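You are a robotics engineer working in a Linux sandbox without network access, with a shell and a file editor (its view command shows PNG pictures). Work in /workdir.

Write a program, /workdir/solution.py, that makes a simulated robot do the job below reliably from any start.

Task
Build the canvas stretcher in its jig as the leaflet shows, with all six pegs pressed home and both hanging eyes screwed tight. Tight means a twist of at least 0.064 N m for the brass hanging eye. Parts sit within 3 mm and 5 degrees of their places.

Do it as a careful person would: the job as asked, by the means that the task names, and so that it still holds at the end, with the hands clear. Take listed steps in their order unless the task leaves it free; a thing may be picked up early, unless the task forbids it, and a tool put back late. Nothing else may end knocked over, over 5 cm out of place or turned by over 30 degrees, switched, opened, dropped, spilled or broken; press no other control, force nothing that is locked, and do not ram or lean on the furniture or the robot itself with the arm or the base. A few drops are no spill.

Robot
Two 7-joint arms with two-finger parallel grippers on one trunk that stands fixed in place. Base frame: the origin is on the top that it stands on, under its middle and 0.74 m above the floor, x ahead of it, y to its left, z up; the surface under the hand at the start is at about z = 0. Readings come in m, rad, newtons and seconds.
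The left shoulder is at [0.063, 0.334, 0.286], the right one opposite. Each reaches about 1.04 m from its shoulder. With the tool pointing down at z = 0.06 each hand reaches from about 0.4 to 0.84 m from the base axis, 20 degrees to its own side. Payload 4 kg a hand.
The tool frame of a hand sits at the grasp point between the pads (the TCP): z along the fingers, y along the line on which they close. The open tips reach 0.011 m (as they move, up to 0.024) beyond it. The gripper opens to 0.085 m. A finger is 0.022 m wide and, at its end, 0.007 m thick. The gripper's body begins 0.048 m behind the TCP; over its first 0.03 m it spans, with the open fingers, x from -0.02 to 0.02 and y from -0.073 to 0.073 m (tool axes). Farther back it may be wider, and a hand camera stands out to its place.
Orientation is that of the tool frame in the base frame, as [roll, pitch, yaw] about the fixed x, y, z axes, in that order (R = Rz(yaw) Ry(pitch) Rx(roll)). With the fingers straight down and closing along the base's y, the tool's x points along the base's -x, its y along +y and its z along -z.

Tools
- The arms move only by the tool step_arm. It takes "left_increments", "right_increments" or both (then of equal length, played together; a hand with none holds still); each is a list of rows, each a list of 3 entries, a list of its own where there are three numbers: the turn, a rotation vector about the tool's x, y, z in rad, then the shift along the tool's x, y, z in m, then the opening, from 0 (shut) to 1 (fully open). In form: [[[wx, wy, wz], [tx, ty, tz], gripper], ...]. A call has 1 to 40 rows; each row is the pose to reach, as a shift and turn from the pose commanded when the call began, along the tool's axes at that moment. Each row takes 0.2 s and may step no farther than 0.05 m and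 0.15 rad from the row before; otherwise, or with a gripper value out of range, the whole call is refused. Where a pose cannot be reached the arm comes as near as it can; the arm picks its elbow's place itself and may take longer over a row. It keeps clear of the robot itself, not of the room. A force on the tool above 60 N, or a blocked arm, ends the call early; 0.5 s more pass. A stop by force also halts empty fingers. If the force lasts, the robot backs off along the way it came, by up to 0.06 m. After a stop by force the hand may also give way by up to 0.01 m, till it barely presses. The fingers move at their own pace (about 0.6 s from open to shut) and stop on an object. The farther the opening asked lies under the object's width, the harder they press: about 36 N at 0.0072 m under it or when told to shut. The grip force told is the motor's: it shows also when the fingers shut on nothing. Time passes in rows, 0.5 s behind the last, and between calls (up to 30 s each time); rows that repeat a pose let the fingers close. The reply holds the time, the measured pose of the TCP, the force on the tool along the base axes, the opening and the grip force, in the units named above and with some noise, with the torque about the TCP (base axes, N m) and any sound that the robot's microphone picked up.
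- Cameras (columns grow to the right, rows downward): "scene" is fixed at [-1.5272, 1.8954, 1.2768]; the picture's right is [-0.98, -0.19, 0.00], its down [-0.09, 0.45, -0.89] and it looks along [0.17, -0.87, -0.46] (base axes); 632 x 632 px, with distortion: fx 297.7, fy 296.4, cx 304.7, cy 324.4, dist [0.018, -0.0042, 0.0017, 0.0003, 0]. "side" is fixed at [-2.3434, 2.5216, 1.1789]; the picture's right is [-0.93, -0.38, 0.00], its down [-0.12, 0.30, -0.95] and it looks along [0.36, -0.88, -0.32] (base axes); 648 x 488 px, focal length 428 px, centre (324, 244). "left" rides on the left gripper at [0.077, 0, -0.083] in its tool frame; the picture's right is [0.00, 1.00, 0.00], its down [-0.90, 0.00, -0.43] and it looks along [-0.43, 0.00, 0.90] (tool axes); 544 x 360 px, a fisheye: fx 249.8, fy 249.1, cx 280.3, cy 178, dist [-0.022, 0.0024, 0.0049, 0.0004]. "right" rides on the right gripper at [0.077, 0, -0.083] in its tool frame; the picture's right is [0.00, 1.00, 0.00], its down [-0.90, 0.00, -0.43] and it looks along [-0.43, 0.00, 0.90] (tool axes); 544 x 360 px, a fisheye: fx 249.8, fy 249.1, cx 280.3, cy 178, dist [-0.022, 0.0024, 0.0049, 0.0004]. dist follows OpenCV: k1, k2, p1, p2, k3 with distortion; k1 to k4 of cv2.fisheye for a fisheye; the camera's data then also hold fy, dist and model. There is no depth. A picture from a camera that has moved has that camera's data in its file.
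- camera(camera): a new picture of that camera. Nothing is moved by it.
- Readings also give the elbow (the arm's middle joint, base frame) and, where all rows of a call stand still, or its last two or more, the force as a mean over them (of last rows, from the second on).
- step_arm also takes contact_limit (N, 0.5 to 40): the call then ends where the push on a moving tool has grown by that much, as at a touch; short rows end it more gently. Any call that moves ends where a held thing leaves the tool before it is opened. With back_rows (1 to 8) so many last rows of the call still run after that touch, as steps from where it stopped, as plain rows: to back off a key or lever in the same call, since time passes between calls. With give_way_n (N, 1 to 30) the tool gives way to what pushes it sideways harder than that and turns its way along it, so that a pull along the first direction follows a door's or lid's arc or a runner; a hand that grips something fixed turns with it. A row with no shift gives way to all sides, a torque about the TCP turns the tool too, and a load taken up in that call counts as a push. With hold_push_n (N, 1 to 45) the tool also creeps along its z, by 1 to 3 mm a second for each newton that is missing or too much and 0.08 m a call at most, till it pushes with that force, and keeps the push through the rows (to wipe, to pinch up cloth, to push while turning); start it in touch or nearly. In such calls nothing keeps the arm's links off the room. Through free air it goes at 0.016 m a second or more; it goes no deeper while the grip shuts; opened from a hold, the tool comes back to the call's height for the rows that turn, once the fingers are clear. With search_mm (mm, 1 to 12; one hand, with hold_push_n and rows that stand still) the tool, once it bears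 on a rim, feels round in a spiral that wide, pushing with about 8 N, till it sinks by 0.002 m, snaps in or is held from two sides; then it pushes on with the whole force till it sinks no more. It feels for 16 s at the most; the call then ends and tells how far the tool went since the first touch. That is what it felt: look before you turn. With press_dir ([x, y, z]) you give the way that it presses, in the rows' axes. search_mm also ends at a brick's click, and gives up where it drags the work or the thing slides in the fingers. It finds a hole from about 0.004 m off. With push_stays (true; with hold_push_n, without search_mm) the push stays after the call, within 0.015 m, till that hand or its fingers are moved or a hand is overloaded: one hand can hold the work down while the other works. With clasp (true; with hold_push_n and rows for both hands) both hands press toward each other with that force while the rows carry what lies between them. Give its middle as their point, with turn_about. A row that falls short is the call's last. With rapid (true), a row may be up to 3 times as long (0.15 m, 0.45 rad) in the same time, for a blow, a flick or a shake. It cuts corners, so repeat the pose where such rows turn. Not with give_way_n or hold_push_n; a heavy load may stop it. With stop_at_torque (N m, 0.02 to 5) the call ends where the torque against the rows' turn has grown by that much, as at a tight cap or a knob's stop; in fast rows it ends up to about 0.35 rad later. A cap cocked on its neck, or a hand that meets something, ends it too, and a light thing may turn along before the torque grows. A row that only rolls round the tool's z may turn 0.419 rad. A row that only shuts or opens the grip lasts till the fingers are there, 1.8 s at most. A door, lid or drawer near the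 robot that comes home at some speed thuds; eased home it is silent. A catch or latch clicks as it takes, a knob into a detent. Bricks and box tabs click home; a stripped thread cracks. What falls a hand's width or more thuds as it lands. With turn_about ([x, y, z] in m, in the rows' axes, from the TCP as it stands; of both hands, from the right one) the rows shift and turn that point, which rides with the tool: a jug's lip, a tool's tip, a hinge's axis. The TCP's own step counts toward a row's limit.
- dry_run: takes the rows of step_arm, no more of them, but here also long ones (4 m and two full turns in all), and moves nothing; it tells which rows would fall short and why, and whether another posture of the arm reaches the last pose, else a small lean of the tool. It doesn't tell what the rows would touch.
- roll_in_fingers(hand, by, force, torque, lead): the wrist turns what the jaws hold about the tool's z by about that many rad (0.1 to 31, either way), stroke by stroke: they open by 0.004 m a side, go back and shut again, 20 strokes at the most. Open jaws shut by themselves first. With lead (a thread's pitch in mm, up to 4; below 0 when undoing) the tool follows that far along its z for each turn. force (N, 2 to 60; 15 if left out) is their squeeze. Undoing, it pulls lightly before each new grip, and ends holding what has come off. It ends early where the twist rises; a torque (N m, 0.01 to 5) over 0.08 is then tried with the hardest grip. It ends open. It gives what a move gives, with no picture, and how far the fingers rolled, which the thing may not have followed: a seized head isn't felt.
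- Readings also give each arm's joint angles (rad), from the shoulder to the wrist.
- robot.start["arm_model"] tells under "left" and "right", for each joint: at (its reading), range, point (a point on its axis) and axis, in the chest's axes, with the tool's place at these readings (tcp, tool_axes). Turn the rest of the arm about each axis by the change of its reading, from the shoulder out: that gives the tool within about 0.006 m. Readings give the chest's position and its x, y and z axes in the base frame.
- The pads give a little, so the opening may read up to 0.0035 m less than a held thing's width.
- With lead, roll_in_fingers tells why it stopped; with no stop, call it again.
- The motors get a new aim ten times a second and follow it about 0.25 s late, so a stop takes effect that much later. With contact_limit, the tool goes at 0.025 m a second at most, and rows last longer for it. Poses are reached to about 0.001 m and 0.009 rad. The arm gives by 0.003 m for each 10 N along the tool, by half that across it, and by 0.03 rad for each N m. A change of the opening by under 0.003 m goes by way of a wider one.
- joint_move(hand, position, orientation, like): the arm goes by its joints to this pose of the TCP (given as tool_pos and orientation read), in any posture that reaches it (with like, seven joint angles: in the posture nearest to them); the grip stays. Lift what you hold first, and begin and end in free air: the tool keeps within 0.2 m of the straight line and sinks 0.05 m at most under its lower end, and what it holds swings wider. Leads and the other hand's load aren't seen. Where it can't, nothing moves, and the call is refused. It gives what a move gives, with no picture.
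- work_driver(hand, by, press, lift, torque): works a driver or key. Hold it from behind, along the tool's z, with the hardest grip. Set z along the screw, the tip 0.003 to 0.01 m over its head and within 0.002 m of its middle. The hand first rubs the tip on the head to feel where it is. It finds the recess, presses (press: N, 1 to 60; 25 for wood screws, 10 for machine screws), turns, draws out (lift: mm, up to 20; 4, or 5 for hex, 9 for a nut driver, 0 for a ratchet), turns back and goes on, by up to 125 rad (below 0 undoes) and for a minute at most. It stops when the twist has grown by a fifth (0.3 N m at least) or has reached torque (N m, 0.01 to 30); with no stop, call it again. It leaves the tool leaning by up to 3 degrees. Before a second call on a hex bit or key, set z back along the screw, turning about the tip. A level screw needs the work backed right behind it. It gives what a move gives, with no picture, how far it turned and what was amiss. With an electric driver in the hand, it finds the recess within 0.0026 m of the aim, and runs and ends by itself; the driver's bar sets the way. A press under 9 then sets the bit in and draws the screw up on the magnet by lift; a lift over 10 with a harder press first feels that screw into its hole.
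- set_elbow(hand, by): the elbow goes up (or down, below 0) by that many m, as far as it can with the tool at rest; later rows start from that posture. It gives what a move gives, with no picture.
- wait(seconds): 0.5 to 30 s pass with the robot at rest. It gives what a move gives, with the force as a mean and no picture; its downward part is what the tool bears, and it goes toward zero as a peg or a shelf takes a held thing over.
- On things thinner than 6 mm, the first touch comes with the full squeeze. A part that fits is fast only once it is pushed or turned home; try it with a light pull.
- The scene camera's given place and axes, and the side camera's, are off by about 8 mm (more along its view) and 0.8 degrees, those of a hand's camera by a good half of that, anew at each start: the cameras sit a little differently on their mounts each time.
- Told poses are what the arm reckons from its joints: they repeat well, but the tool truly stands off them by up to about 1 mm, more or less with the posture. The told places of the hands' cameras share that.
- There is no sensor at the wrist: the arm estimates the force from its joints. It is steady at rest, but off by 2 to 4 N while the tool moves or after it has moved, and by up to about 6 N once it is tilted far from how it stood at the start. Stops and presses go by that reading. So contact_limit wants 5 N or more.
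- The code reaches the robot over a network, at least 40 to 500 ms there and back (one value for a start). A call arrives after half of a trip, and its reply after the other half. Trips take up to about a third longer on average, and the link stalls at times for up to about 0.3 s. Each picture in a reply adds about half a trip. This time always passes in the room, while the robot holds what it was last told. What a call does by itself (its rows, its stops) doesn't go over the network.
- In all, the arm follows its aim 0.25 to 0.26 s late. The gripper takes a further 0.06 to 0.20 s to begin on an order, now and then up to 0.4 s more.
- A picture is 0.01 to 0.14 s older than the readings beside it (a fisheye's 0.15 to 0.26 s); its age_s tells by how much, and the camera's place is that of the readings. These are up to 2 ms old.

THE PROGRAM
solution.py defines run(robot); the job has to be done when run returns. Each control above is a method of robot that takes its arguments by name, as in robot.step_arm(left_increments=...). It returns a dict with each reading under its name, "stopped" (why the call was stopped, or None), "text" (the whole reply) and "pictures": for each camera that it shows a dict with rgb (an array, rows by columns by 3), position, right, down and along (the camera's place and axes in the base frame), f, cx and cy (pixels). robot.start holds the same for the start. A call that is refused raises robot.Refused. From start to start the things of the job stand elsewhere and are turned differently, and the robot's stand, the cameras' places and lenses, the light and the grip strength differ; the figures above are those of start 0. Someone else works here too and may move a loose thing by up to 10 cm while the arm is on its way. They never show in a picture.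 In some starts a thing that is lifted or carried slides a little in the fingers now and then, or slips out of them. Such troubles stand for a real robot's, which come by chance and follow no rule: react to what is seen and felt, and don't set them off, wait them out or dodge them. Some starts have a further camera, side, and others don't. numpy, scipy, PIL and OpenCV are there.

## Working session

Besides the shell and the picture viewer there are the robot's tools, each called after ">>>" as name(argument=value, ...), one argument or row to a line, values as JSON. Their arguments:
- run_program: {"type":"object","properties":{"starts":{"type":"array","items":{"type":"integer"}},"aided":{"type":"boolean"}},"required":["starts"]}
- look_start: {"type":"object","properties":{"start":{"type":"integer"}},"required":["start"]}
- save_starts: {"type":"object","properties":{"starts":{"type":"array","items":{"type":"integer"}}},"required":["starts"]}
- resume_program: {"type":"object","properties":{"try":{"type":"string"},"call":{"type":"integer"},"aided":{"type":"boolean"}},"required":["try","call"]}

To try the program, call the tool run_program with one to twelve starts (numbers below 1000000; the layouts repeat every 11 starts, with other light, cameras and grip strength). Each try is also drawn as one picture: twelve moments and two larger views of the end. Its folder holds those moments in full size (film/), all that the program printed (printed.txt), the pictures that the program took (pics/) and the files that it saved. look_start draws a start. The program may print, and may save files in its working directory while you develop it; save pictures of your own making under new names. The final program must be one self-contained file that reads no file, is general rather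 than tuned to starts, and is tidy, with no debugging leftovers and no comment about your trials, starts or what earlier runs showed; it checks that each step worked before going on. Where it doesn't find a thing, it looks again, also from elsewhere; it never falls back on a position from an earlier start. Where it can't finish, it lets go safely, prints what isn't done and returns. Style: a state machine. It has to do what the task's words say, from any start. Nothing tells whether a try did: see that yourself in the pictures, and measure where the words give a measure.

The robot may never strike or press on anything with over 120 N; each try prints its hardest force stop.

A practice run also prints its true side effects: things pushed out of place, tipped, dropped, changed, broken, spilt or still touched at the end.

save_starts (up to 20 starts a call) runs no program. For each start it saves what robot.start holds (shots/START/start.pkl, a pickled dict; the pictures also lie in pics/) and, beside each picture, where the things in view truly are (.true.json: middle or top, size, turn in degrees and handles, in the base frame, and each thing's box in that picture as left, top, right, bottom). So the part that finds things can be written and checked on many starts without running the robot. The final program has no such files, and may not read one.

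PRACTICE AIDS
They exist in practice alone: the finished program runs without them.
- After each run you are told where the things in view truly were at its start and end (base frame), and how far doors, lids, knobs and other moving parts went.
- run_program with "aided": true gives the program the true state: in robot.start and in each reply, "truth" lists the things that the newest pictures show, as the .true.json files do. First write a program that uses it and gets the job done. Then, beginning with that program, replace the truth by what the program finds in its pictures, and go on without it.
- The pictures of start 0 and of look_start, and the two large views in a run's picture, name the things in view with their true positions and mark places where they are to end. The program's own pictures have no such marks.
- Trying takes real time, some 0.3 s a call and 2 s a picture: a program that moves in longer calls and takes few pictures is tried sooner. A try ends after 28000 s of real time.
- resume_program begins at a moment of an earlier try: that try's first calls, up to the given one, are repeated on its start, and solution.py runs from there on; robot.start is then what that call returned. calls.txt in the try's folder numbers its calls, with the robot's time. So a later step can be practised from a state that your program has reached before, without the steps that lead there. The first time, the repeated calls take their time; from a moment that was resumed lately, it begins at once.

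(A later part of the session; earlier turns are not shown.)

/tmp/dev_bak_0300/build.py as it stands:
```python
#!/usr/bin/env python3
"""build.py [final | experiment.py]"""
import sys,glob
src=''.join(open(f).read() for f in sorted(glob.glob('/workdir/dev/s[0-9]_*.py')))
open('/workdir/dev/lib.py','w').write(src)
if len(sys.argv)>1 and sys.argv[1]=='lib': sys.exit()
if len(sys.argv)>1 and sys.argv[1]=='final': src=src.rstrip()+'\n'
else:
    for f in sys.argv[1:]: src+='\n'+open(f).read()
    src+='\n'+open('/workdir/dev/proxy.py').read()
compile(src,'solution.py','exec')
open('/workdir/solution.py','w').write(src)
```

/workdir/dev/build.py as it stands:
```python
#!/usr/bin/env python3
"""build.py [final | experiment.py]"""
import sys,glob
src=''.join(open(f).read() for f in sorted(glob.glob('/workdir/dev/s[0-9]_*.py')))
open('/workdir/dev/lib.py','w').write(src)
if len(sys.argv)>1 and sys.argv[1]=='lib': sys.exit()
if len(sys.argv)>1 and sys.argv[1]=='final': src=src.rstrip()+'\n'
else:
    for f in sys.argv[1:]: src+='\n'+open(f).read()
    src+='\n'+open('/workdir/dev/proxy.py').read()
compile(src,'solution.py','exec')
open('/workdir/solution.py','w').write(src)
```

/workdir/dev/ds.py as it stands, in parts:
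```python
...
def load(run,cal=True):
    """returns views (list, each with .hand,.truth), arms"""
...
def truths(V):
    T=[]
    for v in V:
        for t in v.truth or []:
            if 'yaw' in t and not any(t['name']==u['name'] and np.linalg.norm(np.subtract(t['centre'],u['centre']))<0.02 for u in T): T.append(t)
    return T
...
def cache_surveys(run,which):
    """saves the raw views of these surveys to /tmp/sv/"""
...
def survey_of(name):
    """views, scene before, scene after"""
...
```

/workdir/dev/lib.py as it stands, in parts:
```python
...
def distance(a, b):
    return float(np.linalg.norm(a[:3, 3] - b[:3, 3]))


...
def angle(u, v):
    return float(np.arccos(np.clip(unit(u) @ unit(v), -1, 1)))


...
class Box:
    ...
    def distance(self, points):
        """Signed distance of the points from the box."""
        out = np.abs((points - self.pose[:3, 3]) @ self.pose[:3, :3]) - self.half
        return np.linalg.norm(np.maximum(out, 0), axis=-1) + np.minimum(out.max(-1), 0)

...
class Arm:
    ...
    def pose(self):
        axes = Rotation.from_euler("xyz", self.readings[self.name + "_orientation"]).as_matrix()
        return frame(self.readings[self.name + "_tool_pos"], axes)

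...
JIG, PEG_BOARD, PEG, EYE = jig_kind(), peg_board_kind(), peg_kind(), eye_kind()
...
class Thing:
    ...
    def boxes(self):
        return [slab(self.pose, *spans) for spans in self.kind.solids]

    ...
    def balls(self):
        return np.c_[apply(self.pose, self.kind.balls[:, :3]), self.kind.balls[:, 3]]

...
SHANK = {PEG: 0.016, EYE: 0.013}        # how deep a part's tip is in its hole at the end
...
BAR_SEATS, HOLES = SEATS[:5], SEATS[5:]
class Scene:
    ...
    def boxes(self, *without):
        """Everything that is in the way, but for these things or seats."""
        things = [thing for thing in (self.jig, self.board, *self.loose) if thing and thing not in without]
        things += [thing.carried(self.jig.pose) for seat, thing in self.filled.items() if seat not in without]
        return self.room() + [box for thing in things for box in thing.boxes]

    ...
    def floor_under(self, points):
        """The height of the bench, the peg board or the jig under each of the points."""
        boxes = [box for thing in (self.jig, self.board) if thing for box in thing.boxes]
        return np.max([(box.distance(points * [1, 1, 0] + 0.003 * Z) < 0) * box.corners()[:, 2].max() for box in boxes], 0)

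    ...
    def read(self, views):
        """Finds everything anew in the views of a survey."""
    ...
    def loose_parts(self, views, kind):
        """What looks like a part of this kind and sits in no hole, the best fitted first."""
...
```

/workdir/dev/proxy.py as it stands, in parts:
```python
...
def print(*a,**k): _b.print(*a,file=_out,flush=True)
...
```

```bash
cd /workdir; cat > /tmp/fe.py <<'E'
import re,glob,numpy as np,collections
rows=[]
for f in sorted(glob.glob('/workdir/runs/02[3-5]_*/out.txt')):
    call=0
    for l in open(f):
        m=re.match(r'== \w+ t \S+ call (\d+)',l)
        if m: call=int(m[1])
        m=re.match(r'\s+(seen|examined) (eye|peg) q(\S+) \[(.*?)\] yaw(\S+) tilt(\S+) \| err \[(.*?)\]',l)
        if m and not('start46' in f and call>1050):
            e=np.linalg.norm(np.array(m[7].split(),float)); rows.append((f.split('/')[3],call,m[1],m[2],float(m[3]),np.array(m[4].split(),float),float(m[6]),e))
for kind in ('eye','peg'):
  for what in ('seen','examined'):
    T=[r for r in rows if r[3]==kind and r[2]==what and r[7]<8]; F=[r for r in rows if r[3]==kind and r[2]==what and r[7]>=8]
    print(kind,what,'true n',len(T),np.percentile([r[4] for r in T],[0,2,10,50]).round(2),'false n',len(F))
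    for r in F:
        if r[4]>0.5: print('   F',r[0],r[1],r[4],r[5],r[6],round(r[7]))
    for r in T:
        if r[4]<0.62: print('   T',r[0],r[1],r[4],r[5],r[6],round(r[7]))
E
python3 /tmp/fe.py
```

```text
eye seen true n 261 [0.66 0.76 0.81 0.87] false n 510
   F 023_start30 0 0.7 [ 295.6 -302.9   17.5] 115.3 164
   F 023_start30 58 0.54 [373.  154.5  36.7] 115.4 546
   F 023_start30 58 0.54 [311.4 156.3  15.8] 61.0 523
   F 023_start30 152 0.71 [397.9 179.4  12.7] 66.1 578
   F 023_start30 152 0.61 [332.9 150.4  22.2] 125.3 525
   F 023_start30 152 0.54 [399.5 112.3  32.9] 127.5 521
   F 023_start30 152 0.51 [260.  197.8  22.3] 57.4 548
   F 023_start35 0 0.67 [ 315.3 -304.4   15.5] 158.8 171
   F 023_start35 0 0.56 [487.4 193.8  20.5] 137.3 445
   F 023_start35 87 0.7 [458.5 200.4  14.5] 118.3 452
   F 023_start35 87 0.62 [377.8 118.   36.5] 125.8 385
   F 023_start35 87 0.62 [321.7 198.   14.7] 112.2 477
   F 023_start35 87 0.6 [406.3 199.6  13.9] 126.7 457
   F 023_start35 87 0.58 [369.3  87.5  24.3] 58.0 357
   F 023_start35 87 0.55 [489.4 192.1  20.7] 130.1 443
   F 023_start35 87 0.55 [364.2 199.3  15.2] 111.4 466
   F 023_start35 129 0.54 [490.  191.1  18. ] 135.5 442
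   F 023_start35 171 0.54 [380.2 109.3  23.8] 118.7 375
   F 023_start35 212 0.58 [363.8  78.5  38. ] 108.7 352
   F 023_start35 212 0.54 [489.1 193.3  20.7] 133.3 445
   F 023_start35 212 0.54 [381.9 124.7  29.6] 13.0 390
   F 023_start35 254 0.63 [384.8 120.4  19.3] 132.3 384
   F 023_start35 295 0.67 [372.9 105.6  37.3] 134.0 374
   F 023_start35 295 0.56 [372.5  92.2  22. ] 59.9 361
   F 023_start35 337 0.53 [386.8 126.7  25.4] 8.2 390
   F 023_start35 378 0.67 [372.4 101.6  34.5] 58.3 370
   F 023_start35 378 0.63 [379.  117.8  32.2] 130.3 384
   F 023_start35 419 0.6 [490.6 192.5  18.2] 136.1 444
   F 023_start35 419 0.52 [339.2 -57.3  46.4] 126.2 244
   F 023_start35 460 0.56 [372.4 102.6  36.5] 54.8 372
   F 023_start35 460 0.53 [375.  114.6  43.5] 57.1 383
   F 023_start35 501 0.69 [372.7 108.6  44.6] 48.5 378
   F 023_start35 501 0.66 [487.2 191.9  21. ] 141.5 443
   F 023_start35 542 0.52 [ 283.8 -304.    16.8] 115.2 173
   F 023_start35 584 0.59 [372.3 103.4  36.9] 52.7 372
   F 023_start35 625 0.65 [372.3 102.9  37. ] 57.9 372
   F 023_start35 668 0.62 [372.9 101.4  33.8] 51.4 370
   F 023_start35 668 0.56 [489.2 191.7  18.2] 134.3 443
   F 023_start35 668 0.52 [ 326.2 -304.    17. ] 111.0 165
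   F 023_start35 710 0.55 [489.9 193.1  19.7] 129.0 444
   F 023_start35 710 0.52 [374.3 111.   39.8] 124.9 379
   F 023_start35 793 0.58 [490.8 192.   19.4] 129.4 443
   F 023_start35 793 0.53 [255.4 -64.7  35.8] 82.5 295
   F 023_start35 793 0.52 [ 340.2 -159.8   29.8] 141.0 170
   F 023_start35 834 0.63 [382.6 124.9  27.6] 12.4 389
   F 023_start35 834 0.6 [373.6  99.5  32. ] 41.5 368
   F 023_start35 875 0.54 [387.5 121.9  15.5] 138.5 385
   F 023_start35 916 0.66 [286.6 185.4  20.3] 154.2 478
   F 023_start35 916 0.56 [489.6 190.4  18.2] 132.7 442
   F 023_start35 916 0.54 [371.5 109.3  45.8] 121.0 379
   F 023_start35 916 0.53 [347.3 200.5  16.8] 112.5 471
   F 023_start35 957 0.65 [489.8 191.3  18.2] 131.7 443
   F 023_start35 957 0.58 [373.9 112.5  43.1] 125.3 381
   F 023_start35 957 0.53 [371.5  94.5  22.3] 4.2 363
   F 023_start35 999 0.66 [381.9 122.6  25.7] 15.4 387
   F 023_start35 999 0.59 [487.6 192.3  19.8] 136.0 444
   F 023_start35 1040 0.56 [488.1 191.7  19.6] 132.6 443
   F 023_start35 1123 0.63 [381.1 115.6  18.2] 56.8 380
   F 023_start35 1123 0.61 [488.2 191.1  18.9] 138.1 442
   F 023_start35 1165 0.55 [385.4 122.4  21.4] 135.7 386
   F 023_start35 1206 0.61 [322.8 198.8  15.7] 112.8 477
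   F 023_start35 1247 0.65 [362.6  80.8  43.7] 64.6 355
   F 023_start35 1247 0.62 [374.6 116.7  45.9] 122.0 385
   F 023_start35 1288 0.6 [382.9 123.1  26.4] 137.1 388
   F 023_start35 1330 0.64 [378.3 120.2  35.5] 133.6 387
   F 023_start35 1330 0.62 [372.2 102.8  36. ] 60.0 372
   F 023_start35 1371 0.61 [386.2 121.1  17.4] 10.4 384
   F 023_start35 1412 0.62 [374.2 107.7  36.7] 68.4 376
   F 023_start35 1412 0.53 [487.8 191.9  20.1] 136.2 443
   F 023_start35 1453 0.68 [488.3 193.9  19.7] 141.1 445
   F 023_start35 1495 0.58 [375.6 112.1  37.6] 122.5 380
   F 023_start35 1495 0.51 [487.6 191.6  20.2] 134.3 443
   F 023_start35 1536 0.56 [388.6 120.7  15.4] 133.8 383
   F 023_start35 1578 0.68 [382.8 121.9  24.9] 144.4 386
   F 023_start35 1578 0.65 [487.4 192.   20.5] 139.5 443
   F 023_start35 1619 0.59 [487.6 191.   19. ] 134.8 442
   F 023_start35 1619 0.56 [371.8  97.9  32.7] 53.9 367
   F 023_start35 1661 0.59 [373.1 103.1  33.8] 54.1 372
   F 023_start35 1702 0.78 [ 309.8 -303.2   14.5] 105.3 172
   F 023_start35 1702 0.67 [373.2 101.6  30.9] 14.5 370
   F 023_start35 1702 0.64 [487.1 192.   20.2] 143.9 443
   F 023_start35 1744 0.51 [487.6 191.4  20.2] 135.2 443
   F 023_start35 1785 0.65 [371.4 100.1  32.3] 13.0 369
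   F 023_start35 1785 0.65 [386.2 121.   19. ] 136.6 384
   F 023_start35 1785 0.57 [ 340.8 -165.    25.7] 5.2 167
   F 023_start35 1785 0.53 [486.2 192.2  21.7] 137.8 444
   F 023_start35 1827 0.78 [ 289.7 -302.8   15.5] 109.8 174
   F 023_start35 1827 0.68 [319.8 196.7  12.4] 65.9 476
   F 023_start35 1827 0.56 [489.  194.6  20.9] 134.3 446
   F 023_start35 1827 0.54 [383.4 122.   24.6] 135.5 386
   F 023_start35 1868 0.51 [489.2 194.4  21.6] 130.0 446
   F 023_start35 1910 0.69 [378.8 117.7  34.2] 124.4 384
   F 023_start35 1910 0.57 [489.5 191.6  18.4] 134.4 443
   F 023_start35 1910 0.53 [324.1 198.6  13.7] 72.7 477
   F 023_start35 1951 0.71 [488.2 192.1  19.3] 139.4 443
   F 023_start35 1951 0.53 [382.3 112.   16.2] 50.9 377
   F 023_start35 1993 0.63 [488.2 191.6  19.8] 138.2 443
   F 023_start35 1993 0.56 [374.4 115.6  47.4] 128.3 384
   F 023_start35 1993 0.56 [353.  -17.8  48.5] 139.3 270
   F 023_start35 2034 0.61 [379.1 119.8  32.6] 125.7 386
   F 023_start35 2034 0.59 [488.1 191.6  19.5] 135.8 443
   F 023_start35 2076 0.67 [489.3 191.9  18. ] 135.9 443
   F 023_start35 2076 0.65 [298.6 197.   14. ] 110.3 484
   F 023_start35 2076 0.55 [326.8 197.2  10.2] 110.4 474
   F 023_start35 2076 0.54 [373.8  94.9  25.2] 50.5 363
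   F 023_start35 2117 0.61 [381.9 123.4  28.6] 13.7 388
   F 023_start35 2159 0.67 [372.1 102.4  33.1] 12.1 371
   F 023_start35 2159 0.57 [-18.5 364.8  34.9] 87.9 794
   F 023_start35 2159 0.56 [ -1.  369.8  42.8] 60.3 787
   F 023_start35 2201 0.63 [490.1 192.5  18.5] 136.8 444
   F 023_start35 2201 0.61 [401.6 200.4  12.3] 118.1 459
   F 023_start35 2243 0.64 [372.5 101.1  32.6] 55.3 370
   F 023_start35 2284 0.67 [322.  196.7  10.6] 62.1 475
   F 023_start35 2284 0.62 [385.7 116.4  14.8] 122.0 380
   F 023_start35 2284 0.59 [388.8 199.5  11.4] 63.6 460
   F 023_start35 2284 0.51 [489.5 193.1  20.8] 129.5 444
   F 023_start35 2325 0.63 [488.5 191.8  19.6] 136.7 443
   F 023_start35 2325 0.58 [385.7 121.6  18.3] 142.5 385
   F 023_start35 2366 0.65 [488.5 191.   17.9] 134.9 442
   F 023_start35 2366 0.6 [372.3 102.4  33.4] 17.5 371
   F 023_start35 2366 0.59 [338.2 196.7  10. ] 63.9 470
   F 023_start35 2366 0.54 [ 341.3 -155.    22.4] 55.7 171
   F 023_start35 2408 0.66 [488.8 191.7  18.3] 133.9 443
   F 023_start35 2408 0.6 [321.4 197.8  11.4] 62.0 477
   F 023_start35 2408 0.56 [342.2 196.4   6.8] 64.1 469
   F 023_start35 2408 0.52 [373.6 112.1  42. ] 124.7 381
   F 023_start35 2449 0.66 [385.4 122.2  20.1] 137.6 386
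   F 023_start35 2449 0.53 [485.8 192.1  22.1] 136.5 443
   F 023_start35 2490 0.59 [489.7 192.1  16.9] 135.7 443
   F 023_start41 0 0.75 [207.9 256.5  16.4] 113.9 597
   F 023_start41 0 0.65 [ 297.9 -302.2   15.6] 114.0 166
   F 023_start41 0 0.6 [323.5 182.1  11. ] 74.1 551
   F 023_start41 0 0.53 [266.6 186.2  14.9] 68.4 538
   F 023_start41 58 0.74 [304.1 320.4   9.9] 60.2 678
   F 023_start41 115 0.64 [404.7 163.5  21.8] 145.7 567
   F 023_start41 115 0.62 [283.8 115.   24.6] 10.9 475
   F 023_start41 115 0.59 [230.2 248.   14.8] 74.8 592
   F 023_start41 229 0.68 [273.1 184.8  13.5] 75.1 539
   F 023_start41 229 0.55 [ 263.6 -303.5   16. ] 112.5 132
   F 023_start41 445 0.53 [323.2 183.6  18.9] 112.4 552
   F 023_start41 445 0.51 [371.8 179.3  13.8] 66.5 567
   F 023_start41 587 0.52 [390.8  60.7  28.7] 140.4 472
   F 023_start43 0 0.74 [ 317.5 -290.5   15.6] 110.7 221
   F 023_start43 0 0.51 [571.3 237.4  19.5] 134.2 802
   F 023_start43 58 0.59 [573.2 237.9  18.5] 132.2 803
   F 023_start43 227 0.65 [573.1 237.5  19.1] 134.9 803
   F 023_start43 277 0.52 [573.1 237.   19.4] 136.1 802
   F 023_start43 353 0.67 [365.9  89.1  28. ] 123.0 582
   F 023_start43 353 0.6 [574.6 237.2  18.6] 131.5 803
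   F 023_start43 401 0.69 [364.9  86.6  28.9] 94.4 579
   F 023_start43 401 0.58 [573.2 237.3  19.2] 132.9 803
   F 023_start43 485 0.75 [360.   90.6  26.4] 109.7 581
   F 023_start43 485 0.59 [ 404.  -194.9   30.3] 134.6 351
   F 023_start43 528 0.76 [363.2  86.2  26.9] 113.4 578
   F 023_start43 610 0.69 [354.7  88.   22.5] 64.2 577
   F 023_start43 651 0.69 [355.1  90.3  25.8] 112.3 579
   F 023_start43 651 0.61 [ 402.8 -197.6   30.8] 146.4 348
   F 023_start43 726 0.58 [397.8  89.1  31.6] 130.6 593
   F 023_start43 800 0.51 [397.7  93.3  35.4] 118.8 597
   F 023_start43 843 0.61 [393.7  88.3  31.9] 121.4 591
   F 023_start43 843 0.52 [348.   93.9  33.2] 112.6 581
   F 023_start43 997 0.6 [321.1 191.7  10.2] 62.7 668
   F 024_start35 129 0.62 [488.5 191.3  17.7] 137.0 443
   F 024_start35 237 0.54 [488.7 191.1  19.3] 132.3 442
   F 024_start35 285 0.66 [431.2 199.1  10.4] 66.6 453
   F 024_start35 285 0.64 [321.7 198.3  12.2] 113.4 477
   F 024_start35 285 0.63 [490.3 192.   18.9] 130.7 443
   F 024_start35 285 0.51 [148.4 241.9  12.1] 64.9 595
   F 024_start35 383 0.56 [490.4 192.1  18.9] 131.6 443
   F 024_start35 494 0.71 [446.9  89.2  29.9] 91.3 343
   F 024_start35 494 0.61 [564.3 410.6  11.4] 132.0 667
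   F 024_start35 494 0.54 [433.5  43.4  31.1] 117.1 300
   F 025_start44 0 0.74 [ 280.3 -300.6   14.6] 116.0 134
   F 025_start44 219 0.59 [396.4  90.2  30.4] 91.2 417
   F 025_start44 284 0.64 [204.2 -61.1  30.9] 146.0 197
   F 025_start46 0 0.6 [488.3 192.9  19.3] 134.2 444
   F 025_start46 264 0.71 [435.7 197.7  12.1] 126.9 451
   F 025_start46 264 0.63 [307.3 197.7  12.8] 109.7 482
   F 025_start46 370 0.64 [404.2  87.5  22. ] 132.5 348
   F 025_start46 370 0.62 [488.2 190.9  18.7] 132.5 442
   F 025_start46 707 0.73 [401.4  88.9  22.9] 131.4 264
   F 025_start46 707 0.62 [431.4  42.1  37.5] 60.0 227
   F 025_start49 0 0.69 [122.3 230.   17.9] 132.6 495
   F 025_start49 322 0.69 [395.9  86.6  29. ] 87.1 399
   F 025_start49 322 0.59 [382.4  37.5  34.6] 68.8 351
   F 025_start49 538 0.7 [ 221.6 -163.5   30.5] 110.9 112
   F 025_start49 538 0.58 [224.  -90.9  35.7] 120.0 180
   F 025_start49 538 0.52 [223.1 -31.8  33.7] 58.0 237
   F 025_start49 603 0.66 [ 219.9 -121.9   26. ] 115.2 149
   F 025_start49 603 0.56 [351.   87.6  20.1] 128.4 392
   F 025_start49 603 0.54 [221.3 -34.1  26.8] 62.4 234
   F 025_start49 603 0.54 [ 219.4 -165.4   25.7] 144.2 108
   F 025_start49 670 0.58 [220.7 -40.5  26.3] 65.7 227
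   F 025_start49 670 0.55 [226.1  44.9  43.9] 55.3 313
   F 025_start49 736 0.79 [403.6  89.   28.4] 124.9 401
   F 025_start49 736 0.58 [219.6 -32.9  24.9] 114.3 234
   F 025_start49 736 0.55 [219.5  43.2  24.9] 116.0 309
   F 025_start49 802 0.51 [348.4  95.2  31.8] 130.6 398
   F 025_start49 869 0.7 [221.   42.   28.7] 114.8 308
   F 025_start49 869 0.61 [223.1 -33.8  36.2] 62.9 235
   F 025_start49 869 0.59 [405.2  92.6  29.9] 141.0 404
   F 025_start49 1002 0.61 [220.9 -32.1  27.2] 115.5 235
   F 025_start49 1069 0.68 [218.7  -9.8  23. ] 68.7 257
   F 025_start49 1069 0.59 [348.4  87.9  20.9] 129.2 391
   F 025_start49 1069 0.58 [406.8  88.1  26.8] 142.1 400
   F 025_start49 1136 0.71 [382.8  88.7  27.5] 116.5 402
   F 025_start49 1136 0.66 [220.9 -35.5  26.8] 112.3 232
   F 025_start49 1136 0.63 [220.2 -89.4  26.7] 115.1 180
   F 025_start49 1204 0.69 [350.5  88.8  25.3] 128.2 393
   F 025_start49 1204 0.6 [404.6  86.2  25.6] 128.4 398
   F 025_start49 1271 0.57 [382.5  39.9  33. ] 121.2 354
   F 025_start52 0 0.61 [ 296.7 -306.7   21.5] 152.6 164
   F 025_start52 158 0.63 [ 334.  -302.4   14.3] 105.9 201
   F 025_start52 601 0.55 [ 228.7 -184.7   25.6] 128.2 179
   F 025_start52 827 0.64 [ 220.4 -167.3   27.1] 115.5 47
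   F 025_start52 827 0.52 [350.1  93.2  28.7] 131.2 50
eye examined true n 16 [0.77 0.77 0.79 0.93] false n 0
peg seen true n 671 [0.53 0.72 0.79 0.88] false n 77
   F 023_start30 152 0.79 [ 298.  -389.8   32.4] 177.3 12
   F 023_start30 298 0.82 [ 458.2 -311.1   26. ] 169.3 12
   F 023_start35 460 0.83 [ 150.3 -314.2   28.5] 153.9 15
   F 023_start35 501 0.82 [ 151.4 -317.9   28. ] 161.2 14
   F 023_start35 542 0.9 [ 149.2 -316.4   24. ] 160.0 10
   F 023_start35 752 0.82 [ 150.9 -317.9   26.7] 164.6 13
   F 023_start35 793 0.84 [ 181.  -216.4   27.6] 161.1 14
   F 023_start35 834 0.89 [ 151.2 -317.9   27.4] 162.3 13
   F 023_start35 1082 0.86 [ 150.9 -318.4   27.2] 160.0 13
   F 023_start35 1165 0.82 [ 151.  -319.2   27.5] 156.8 14
   F 023_start35 1412 0.87 [ 180.2 -213.9   29.4] 171.0 15
   F 023_start35 1951 0.69 [ 179.2 -214.2   28.5] 176.3 15
   F 023_start35 2159 0.77 [ 179.3 -213.5   29.5] 172.1 16
   F 023_start43 58 0.92 [ 391.3 -557.5   26.1] 172.2 12
   F 023_start43 58 0.61 [269.2 207.    7.8] 92.5 487
   F 023_start43 353 0.71 [  72.6 -237.9   21.3] 45.9 8
   F 023_start43 528 0.96 [ 390.8 -556.3   29.7] 172.2 16
   F 023_start43 528 0.7 [ 424.  -457.    11.6] 78.6 99
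   F 023_start43 800 0.86 [ 388.9 -555.4   29. ] 157.9 15
   F 023_start43 892 0.69 [  70.3 -236.2   19.9] 48.2 9
   F 023_start43 1165 0.88 [ 149.  -289.6   29.9] 155.9 16
   F 024_start35 189 0.83 [ 151.5 -317.4   26.7] 153.2 13
   F 025_start46 157 0.86 [ 152.3 -318.9   27.4] 155.7 14
   T 023_start35 1661 0.53 [ 176.8 -208.4   11.2] 21.1 7
peg examined true n 59 [0.85 0.86 0.9  0.93] false n 0
```

```bash
cd /workdir; awk '/^== /{c=$6} c>=700 && c<=920' runs/025_start46/out.txt | grep -E "^==|TROUBLE|examined|grasp cost|DROP|seen eye" | cut -c1-150 | tail -42
```

```text
    seen eye q0.62 [431.4  42.1  37.5] yaw-69.6 tilt60.0 | err [ 77.4 213.1   7.5] true yaw -179 tilt 126
== examine t 1430.6 call 750 left seat None
    examined eye q0.94 [ 354.2 -170.2   29.2] yaw-178.5 tilt127.5 | err [ 0.2  0.8 -0.8] true yaw -179 tilt 126
== plan t 1461.5 call 757 right seat None
    grasp cost 3.1 lean 20 gap 36 width 22 pad 2.7,3.6 seat 11
== pick t 1461.5 call 757 right seat 11
== right_eye t 1480.6 call 767 right seat 11
== insert t 1495.0 call 772 right seat 11
    DROP eye from [364.  40.  90.]
!! TROUBLE test drop
== recover t 1500.5 call 776 right seat 11
== survey t 1501.5 call 777 right seat 11
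    seen eye q0.93 [ 481.1 -250.5    4.8] yaw-66.5 tilt80.6 | err [-0.9  0.5 -0.2] true yaw 109 tilt 87
    seen eye q0.76 [357.2  61.5  36.3] yaw-168.7 tilt87.9 | err [ 0.2 -0.5 -0.7] true yaw -169 tilt 90
    seen eye q0.49 [433.9  44.6  30.3] yaw67.1 tilt124.3 | err [ 76.9 -17.4  -6.7] true yaw -169 tilt 90
== examine t 1597.2 call 819 left seat None
    examined eye q0.81 [357.1  61.6  35.7] yaw-168.9 tilt93.1 | err [ 0.1 -0.4 -1.3] true yaw -169 tilt 90
== plan t 1625.9 call 825 left seat None
!! TROUBLE no hand gets at the eye
== recover t 1631.3 call 826 right seat None
== examine t 1633.1 call 827 right seat None
    examined eye q0.95 [ 481.6 -250.4    5.3] yaw-70.5 tilt86.1 | err [-0.4  0.6  0.3] true yaw 109 tilt 87
== plan t 1646.7 call 833 right seat None
    grasp cost 4.6 lean 10 gap 50 width 38 pad 8.4,5.3 seat None
== pick t 1646.7 call 833 right seat None
== set_down t 1666.5 call 843 right seat None
== examine t 1677.4 call 847 right seat None
    examined eye q0.94 [ 560.5 -393.5    4.2] yaw-78.0 tilt98.1 | err [0.5 0.5 0.2] true yaw 102 tilt 97
== plan t 1686.4 call 854 right seat None
    grasp cost 3.4 lean 0 gap 36 width 22 pad 3.0,3.3 seat 11
== pick t 1686.4 call 854 right seat 11
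== right_eye t 1706.2 call 865 right seat 11
== insert t 1719.0 call 870 right seat 11
    DROP eye from [355.  67.  91.]
!! TROUBLE test drop
== recover t 1725.8 call 874 right seat 11
== survey t 1726.8 call 875 right seat 11
    seen eye q0.88 [308.6   3.9  20.8] yaw141.6 tilt101.0 | err [-0.4 -0.1 -0.2] true yaw -37 tilt 97
    seen eye q0.81 [357.4  61.   35. ] yaw-168.5 tilt86.3 | err [ 0.4 -1.  -2. ] true yaw -168 tilt 90
    seen eye q0.44 [424.5 -38.2  36.8] yaw-0.7 tilt126.7 | err [  67.5 -100.2   -0.2] true yaw -168 tilt 90
== examine t 1812.8 call 917 left seat None
    examined eye q0.93 [308.7   3.9  21.3] yaw143.9 tilt96.9 | err [-0.3 -0.1  0.3] true yaw -37 tilt 97
```

```bash
cd /workdir; ls /tmp/sv | tr '\n' ' '; cat > /tmp/c1.py <<'E'
from ds import *
cache_surveys('025_start49',[0,322,538,736,869]); cache_surveys('025_start52',[0,158,601,827]); cache_surveys('025_start44',[0,219,284])
E
time dev/py /tmp/c1.py
```

```text
022_start43_632.pkl 022_start43_78.pkl 023_start35_129.pkl 023_start35_171.pkl 023_start35_87.pkl 023_start41_445.pkl 023_start41_530.pkl 023_start41_587.pkl 023_start41_651.pkl 023_start43_1081.pkl 023_start43_227.pkl 023_start43_277.pkl 023_start43_485.pkl 023_start43_569.pkl 023_start43_651.pkl 023_start43_726.pkl 023_start43_800.pkl 023_start43_997.pkl 
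real	0m6.556s
user	0m5.421s
sys	0m0.679s
```

```bash
cd /workdir; cat > /tmp/c2.py <<'E'
from ds import *
import sys
names=sorted(n[:-4] for n in os.listdir('/tmp/sv') if n.startswith(('025','023_start43_4','023_start43_6','023_start41_5')))[int(sys.argv[1])::2]
out=[]
for n in names:
    V,_,sc=survey_of(n); T=truths(V)
    for kind,nm in ((EYE,'eye'),(PEG,'peg')):
        solids=sc.boxes(*[t for t in sc.loose if t.kind in SHANK],*HOLES)
        for p in sc.loose_parts(V,kind):
            if p.quality<0.5: continue
            U=[t for t in T if nm in t['name'] and 'board' not in t['name']]
            e=min(np.linalg.norm(p.centre-t['centre']) for t in U)
            b=p.balls; head=b[kind.balls[:,2]>0.016]
            d=np.min([box.distance(head[:,:3]) for box in solids],0)
            gap=(b[:,2]-b[:,3]-sc.floor_under(b[:,:3])).min()
            out.append((nm,e<0.008,p.quality,d.min()*1e3,(d<0).mean(),gap*1e3,np.degrees(angle(p.pose[:3,2],Z)),n))
pickle.dump(out,open('/tmp/c2_%s.pkl'%sys.argv[1],'wb'))
E
(dev/py /tmp/c2.py 0 & dev/py /tmp/c2.py 1; wait); python3 - <<'E'
import pickle,numpy as np
o=pickle.load(open('/tmp/c2_0.pkl','rb'))+pickle.load(open('/tmp/c2_1.pkl','rb'))
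for nm in('eye','peg'):
    T=np.array([r[2:7] for r in o if r[0]==nm and r[1]]); print(nm,'true',len(T),'min',T.min(0).round(2),'max',T.max(0).round(2))
    for r in o:
        if r[0]==nm and not r[1]: print('  F',np.round(r[2:7],2),r[7])
E
```

```text
eye true 31 min [ 0.66 -0.57  0.   -3.25 62.12] max [9.5000e-01 4.9760e+01 9.0000e-02 3.5000e-01 1.0656e+02]
  F [  0.75  -3.65   0.79  -4.45 109.68] 023_start43_485
  F [  0.59  -8.54   1.    -1.45 134.56] 023_start43_485
  F [  0.75  -4.59   0.76  -4.19 106.12] 025_start44_0
  F [  0.64  -8.29   1.    -4.7  145.96] 025_start44_284
  F [ 0.69 -7.45  0.88  6.13 87.05] 025_start49_322
  F [ 0.59  1.56  0.    1.31 68.75] 025_start49_322
  F [  0.79  -7.69   0.91  -1.94 124.85] 025_start49_736
  F [  0.58  -5.69   0.64  -7.53 114.27] 025_start49_736
  F [  0.55  -5.77   0.67  -7.57 115.96] 025_start49_736
  F [  0.55  -7.93   1.    -4.54 128.18] 025_start52_601
  F [  0.52  -8.76   0.88  -4.42 140.42] 023_start41_587
  F [  0.69  -5.49   0.7   -7.48 112.27] 023_start43_651
  F [  0.61  -8.63   1.    -6.78 146.37] 023_start43_651
  F [ 0.59 -8.89  0.7   3.19 91.16] 025_start44_219
  F [  0.69  -5.86   0.76   4.45 132.63] 025_start49_0
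  F [  0.7   -2.73   0.52  -1.01 110.9 ] 025_start49_538
  F [  0.58   0.63   0.     2.65 119.96] 025_start49_538
  F [ 0.52  1.58  0.    4.52 57.96] 025_start49_538
  F [  0.7   -2.08   0.55  -3.92 114.78] 025_start49_869
  F [ 0.61  2.22  0.    7.78 62.92] 025_start49_869
  F [  0.59  -3.95   0.7   -4.07 141.  ] 025_start49_869
  F [  0.63  -3.37   0.76  -3.95 105.88] 025_start52_158
  F [ 0.5  -8.88  0.7  -4.05 48.51] 025_start52_158
  F [  0.64  -3.07   0.7   -4.8  115.52] 025_start52_827
  F [  0.52  -4.07   0.61  -3.63 131.17] 025_start52_827
peg true 66 min [ 0.72  0.63  0.   -2.14  0.27] max [  0.96 102.56   0.    16.82 179.13]
```

```bash
cd /workdir; python3 - <<'E'
import re,glob
for f in sorted(glob.glob('/workdir/runs/0[12]*/out.txt')):
    if f<'/workdir/runs/016': continue
    t=open(f).read(); o=[]
    for blk in re.split(r'^== ',t,flags=re.M):
        if blk.startswith('screw'):
            r=[float(x) for x in re.findall(r'fingers rolled: (\S+)',blk)]
            o.append('%.2f(%d calls,%d rose)'%(sum(r)/6.283,len(r),blk.count('twist at the wrist rose')))
    if o: print(f.split('/')[3],*o[:6])
E
```

```text
016_start22 2.95(8 calls,1 rose) 2.95(8 calls,1 rose)
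017_start22 2.95(8 calls,1 rose) 2.95(8 calls,1 rose)
020_start25 0.00(0 calls,0 rose) 0.00(0 calls,0 rose) 0.00(0 calls,0 rose) 0.00(0 calls,0 rose) 0.00(0 calls,0 rose) 0.00(0 calls,0 rose)
020_start28 3.00(10 calls,2 rose) 2.95(8 calls,1 rose)
020_start30 3.00(10 calls,2 rose) 3.08(10 calls,1 rose)
020_start31 2.98(10 calls,2 rose) 2.95(8 calls,1 rose)
021_start34 2.95(8 calls,1 rose) 2.95(8 calls,1 rose)
021_start35 3.01(9 calls,1 rose) 3.01(9 calls,1 rose)
021_start36 3.01(9 calls,1 rose) 2.95(8 calls,1 rose)
021_start38 3.11(10 calls,1 rose) 3.00(10 calls,2 rose)
022_start33 3.00(10 calls,2 rose) 2.95(8 calls,1 rose)
022_start37 3.00(10 calls,2 rose) 3.01(9 calls,1 rose)
022_start39 3.00(10 calls,2 rose) 2.95(8 calls,1 rose)
022_start40 3.01(9 calls,1 rose) 2.95(8 calls,1 rose)
022_start42 3.01(9 calls,1 rose) 2.95(8 calls,1 rose)
025_start44 3.00(10 calls,2 rose) 3.00(10 calls,2 rose)
025_start46 1.17(61 calls,60 rose) 0.00(0 calls,0 rose) 0.00(0 calls,0 rose) 0.00(0 calls,0 rose)
025_start52 2.95(8 calls,1 rose) 2.95(8 calls,1 rose)
```

```bash
cd /workdir; awk '/^== /{p=0} /^== screw/{p=1;n++} p&&n==1' runs/025_start44/out.txt | grep -E "roll_in|rolled|rose" | cut -c1-130 | paste -sd' ' | sed 's/#/\n#/g; s/  */ /g' | cut -c1-230;  awk '/^== /{p=0} /^== screw/{p=1;n++} p&&n==2' runs/021_start38/out.txt | grep -E "roll_in|rolled|rose" | cut -c1-130 | paste -sd' ' | sed 's/#/\n#/g; s/  */ /g' | cut -c1-230 | tail -6; cat runs/025_start44/printed.txt; tail -3 runs/025_start44/calls.txt
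```

```text
 
#737 roll_in_fingers r {'by': 3.142, 'lead': 1.65, 'torque': 0.08} t 1347.0 [0.3039, 0.0763, 0.0715] F [0.9, 1.1, -1.4] M [-0.18 >> fingers rolled: 0.157 >> stopped: the twist at the wrist rose to the torque asked for 
#738 roll_in_fingers r {'by': 3.142, 'lead': 1.65, 'torque': 0.08} t 1356.4 [0.3039, 0.0758, 0.0706] F [0.6, 0.1, -1.0] M [-0.19 >> fingers rolled: 3.142 
#742 roll_in_fingers r {'by': 3.142, 'lead': 1.65, 'torque': 0.08} t 1373.2 [0.3041, 0.0761, 0.0699] F [0.6, 0.8, -0.8] M [-0.31 >> fingers rolled: 3.142 
#746 roll_in_fingers r {'by': 3.142, 'lead': 1.65, 'torque': 0.08} t 1389.9 [0.3039, 0.0762, 0.0693] F [-0.3, 0.5, -1.5] M [-0.1 >> fingers rolled: 3.142 
#750 roll_in_fingers r {'by': 3.142, 'lead': 1.65, 'torque': 0.08} t 1407.0 [0.3038, 0.0761, 0.0683] F [-0.2, 1.0, -1.0] M [-0.2 >> fingers rolled: 3.142 
#755 roll_in_fingers r {'by': 3.142, 'lead': 1.65, 'torque': 0.08} t 1425.3 [0.3035, 0.0757, 0.068] F [0.8, 0.5, -2.1] M [-0.23, >> fingers rolled: 3.142 
#759 roll_in_fingers r {'by': np.float64(1.956), 'lead': 1.65, 'torque': 0.08} t 1441.0 [0.3041, 0.0764, 0.0666] F [0.7, 0.6, -1 >> fingers rolled: 1.955 
#760 roll_in_fingers r {'by': 0.5, 'lead': 1.65, 'torque': 0.12, 'force': 30} t 1446.2 [0.3041, 0.0765, 0.0668] F [-0.2, 1.5, -1 >> fingers rolled: 0.506 
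#761 roll_in_fingers r {'by': 0.5, 'lead': 1.65, 'torque': 0.12, 'force': 30} t 1451.5 [0.3042, 0.0764, 0.0666] F [0.1, 0.0, -1. >> fingers rolled: 0.506 
#762 roll_in_fingers r {'by': 0.5, 'lead': 1.65, 'torque': 0.12, 'force': 30} t 1463.3 [0.3042, 0.0763, 0.0664] F [0.8, 1.4, -0. >> fingers rolled: 0.035 >> stopped: the twist at the wrist rose to the torque asked for
#689 roll_in_fingers r {'by': 3.142, 'lead': 1.65, 'torque': 0.08} t 1265.9 [0.3027, -0.1967, 0.0684] F [0.6, 0.2, -0.9] M [-0.2 >> fingers rolled: 3.142 
#693 roll_in_fingers r {'by': 3.142, 'lead': 1.65, 'torque': 0.08} t 1282.5 [0.3022, -0.195, 0.0678] F [0.1, 0.0, -0.2] M [-0.19 >> fingers rolled: 3.142 
#698 roll_in_fingers r {'by': np.float64(1.941), 'lead': 1.65, 'torque': 0.08} t 1299.3 [0.3024, -0.1964, 0.0677] F [0.5, 0.3, - >> fingers rolled: 1.937 
#699 roll_in_fingers r {'by': 0.5, 'lead': 1.65, 'torque': 0.12, 'force': 30} t 1304.7 [0.3026, -0.1966, 0.0674] F [0.2, -0.1, - >> fingers rolled: 0.506 
#700 roll_in_fingers r {'by': 0.5, 'lead': 1.65, 'torque': 0.12, 'force': 30} t 1309.9 [0.303, -0.1973, 0.0675] F [-0.3, 0.6, -0 >> fingers rolled: 0.506 
#701 roll_in_fingers r {'by': 0.5, 'lead': 1.65, 'torque': 0.12, 'force': 30} t 1321.6 [0.3031, -0.1968, 0.0672] F [-0.3, 0.4, 0 >> fingers rolled: 0.035 >> stopped: the twist at the wrist rose to the torque asked for
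done 13/13 t=1757 218:test drop; 283:test drop; 496:test drop
864 1752.9 s step_arm
865 1754.2 s step_arm
866 1757.5 s joint_move
```

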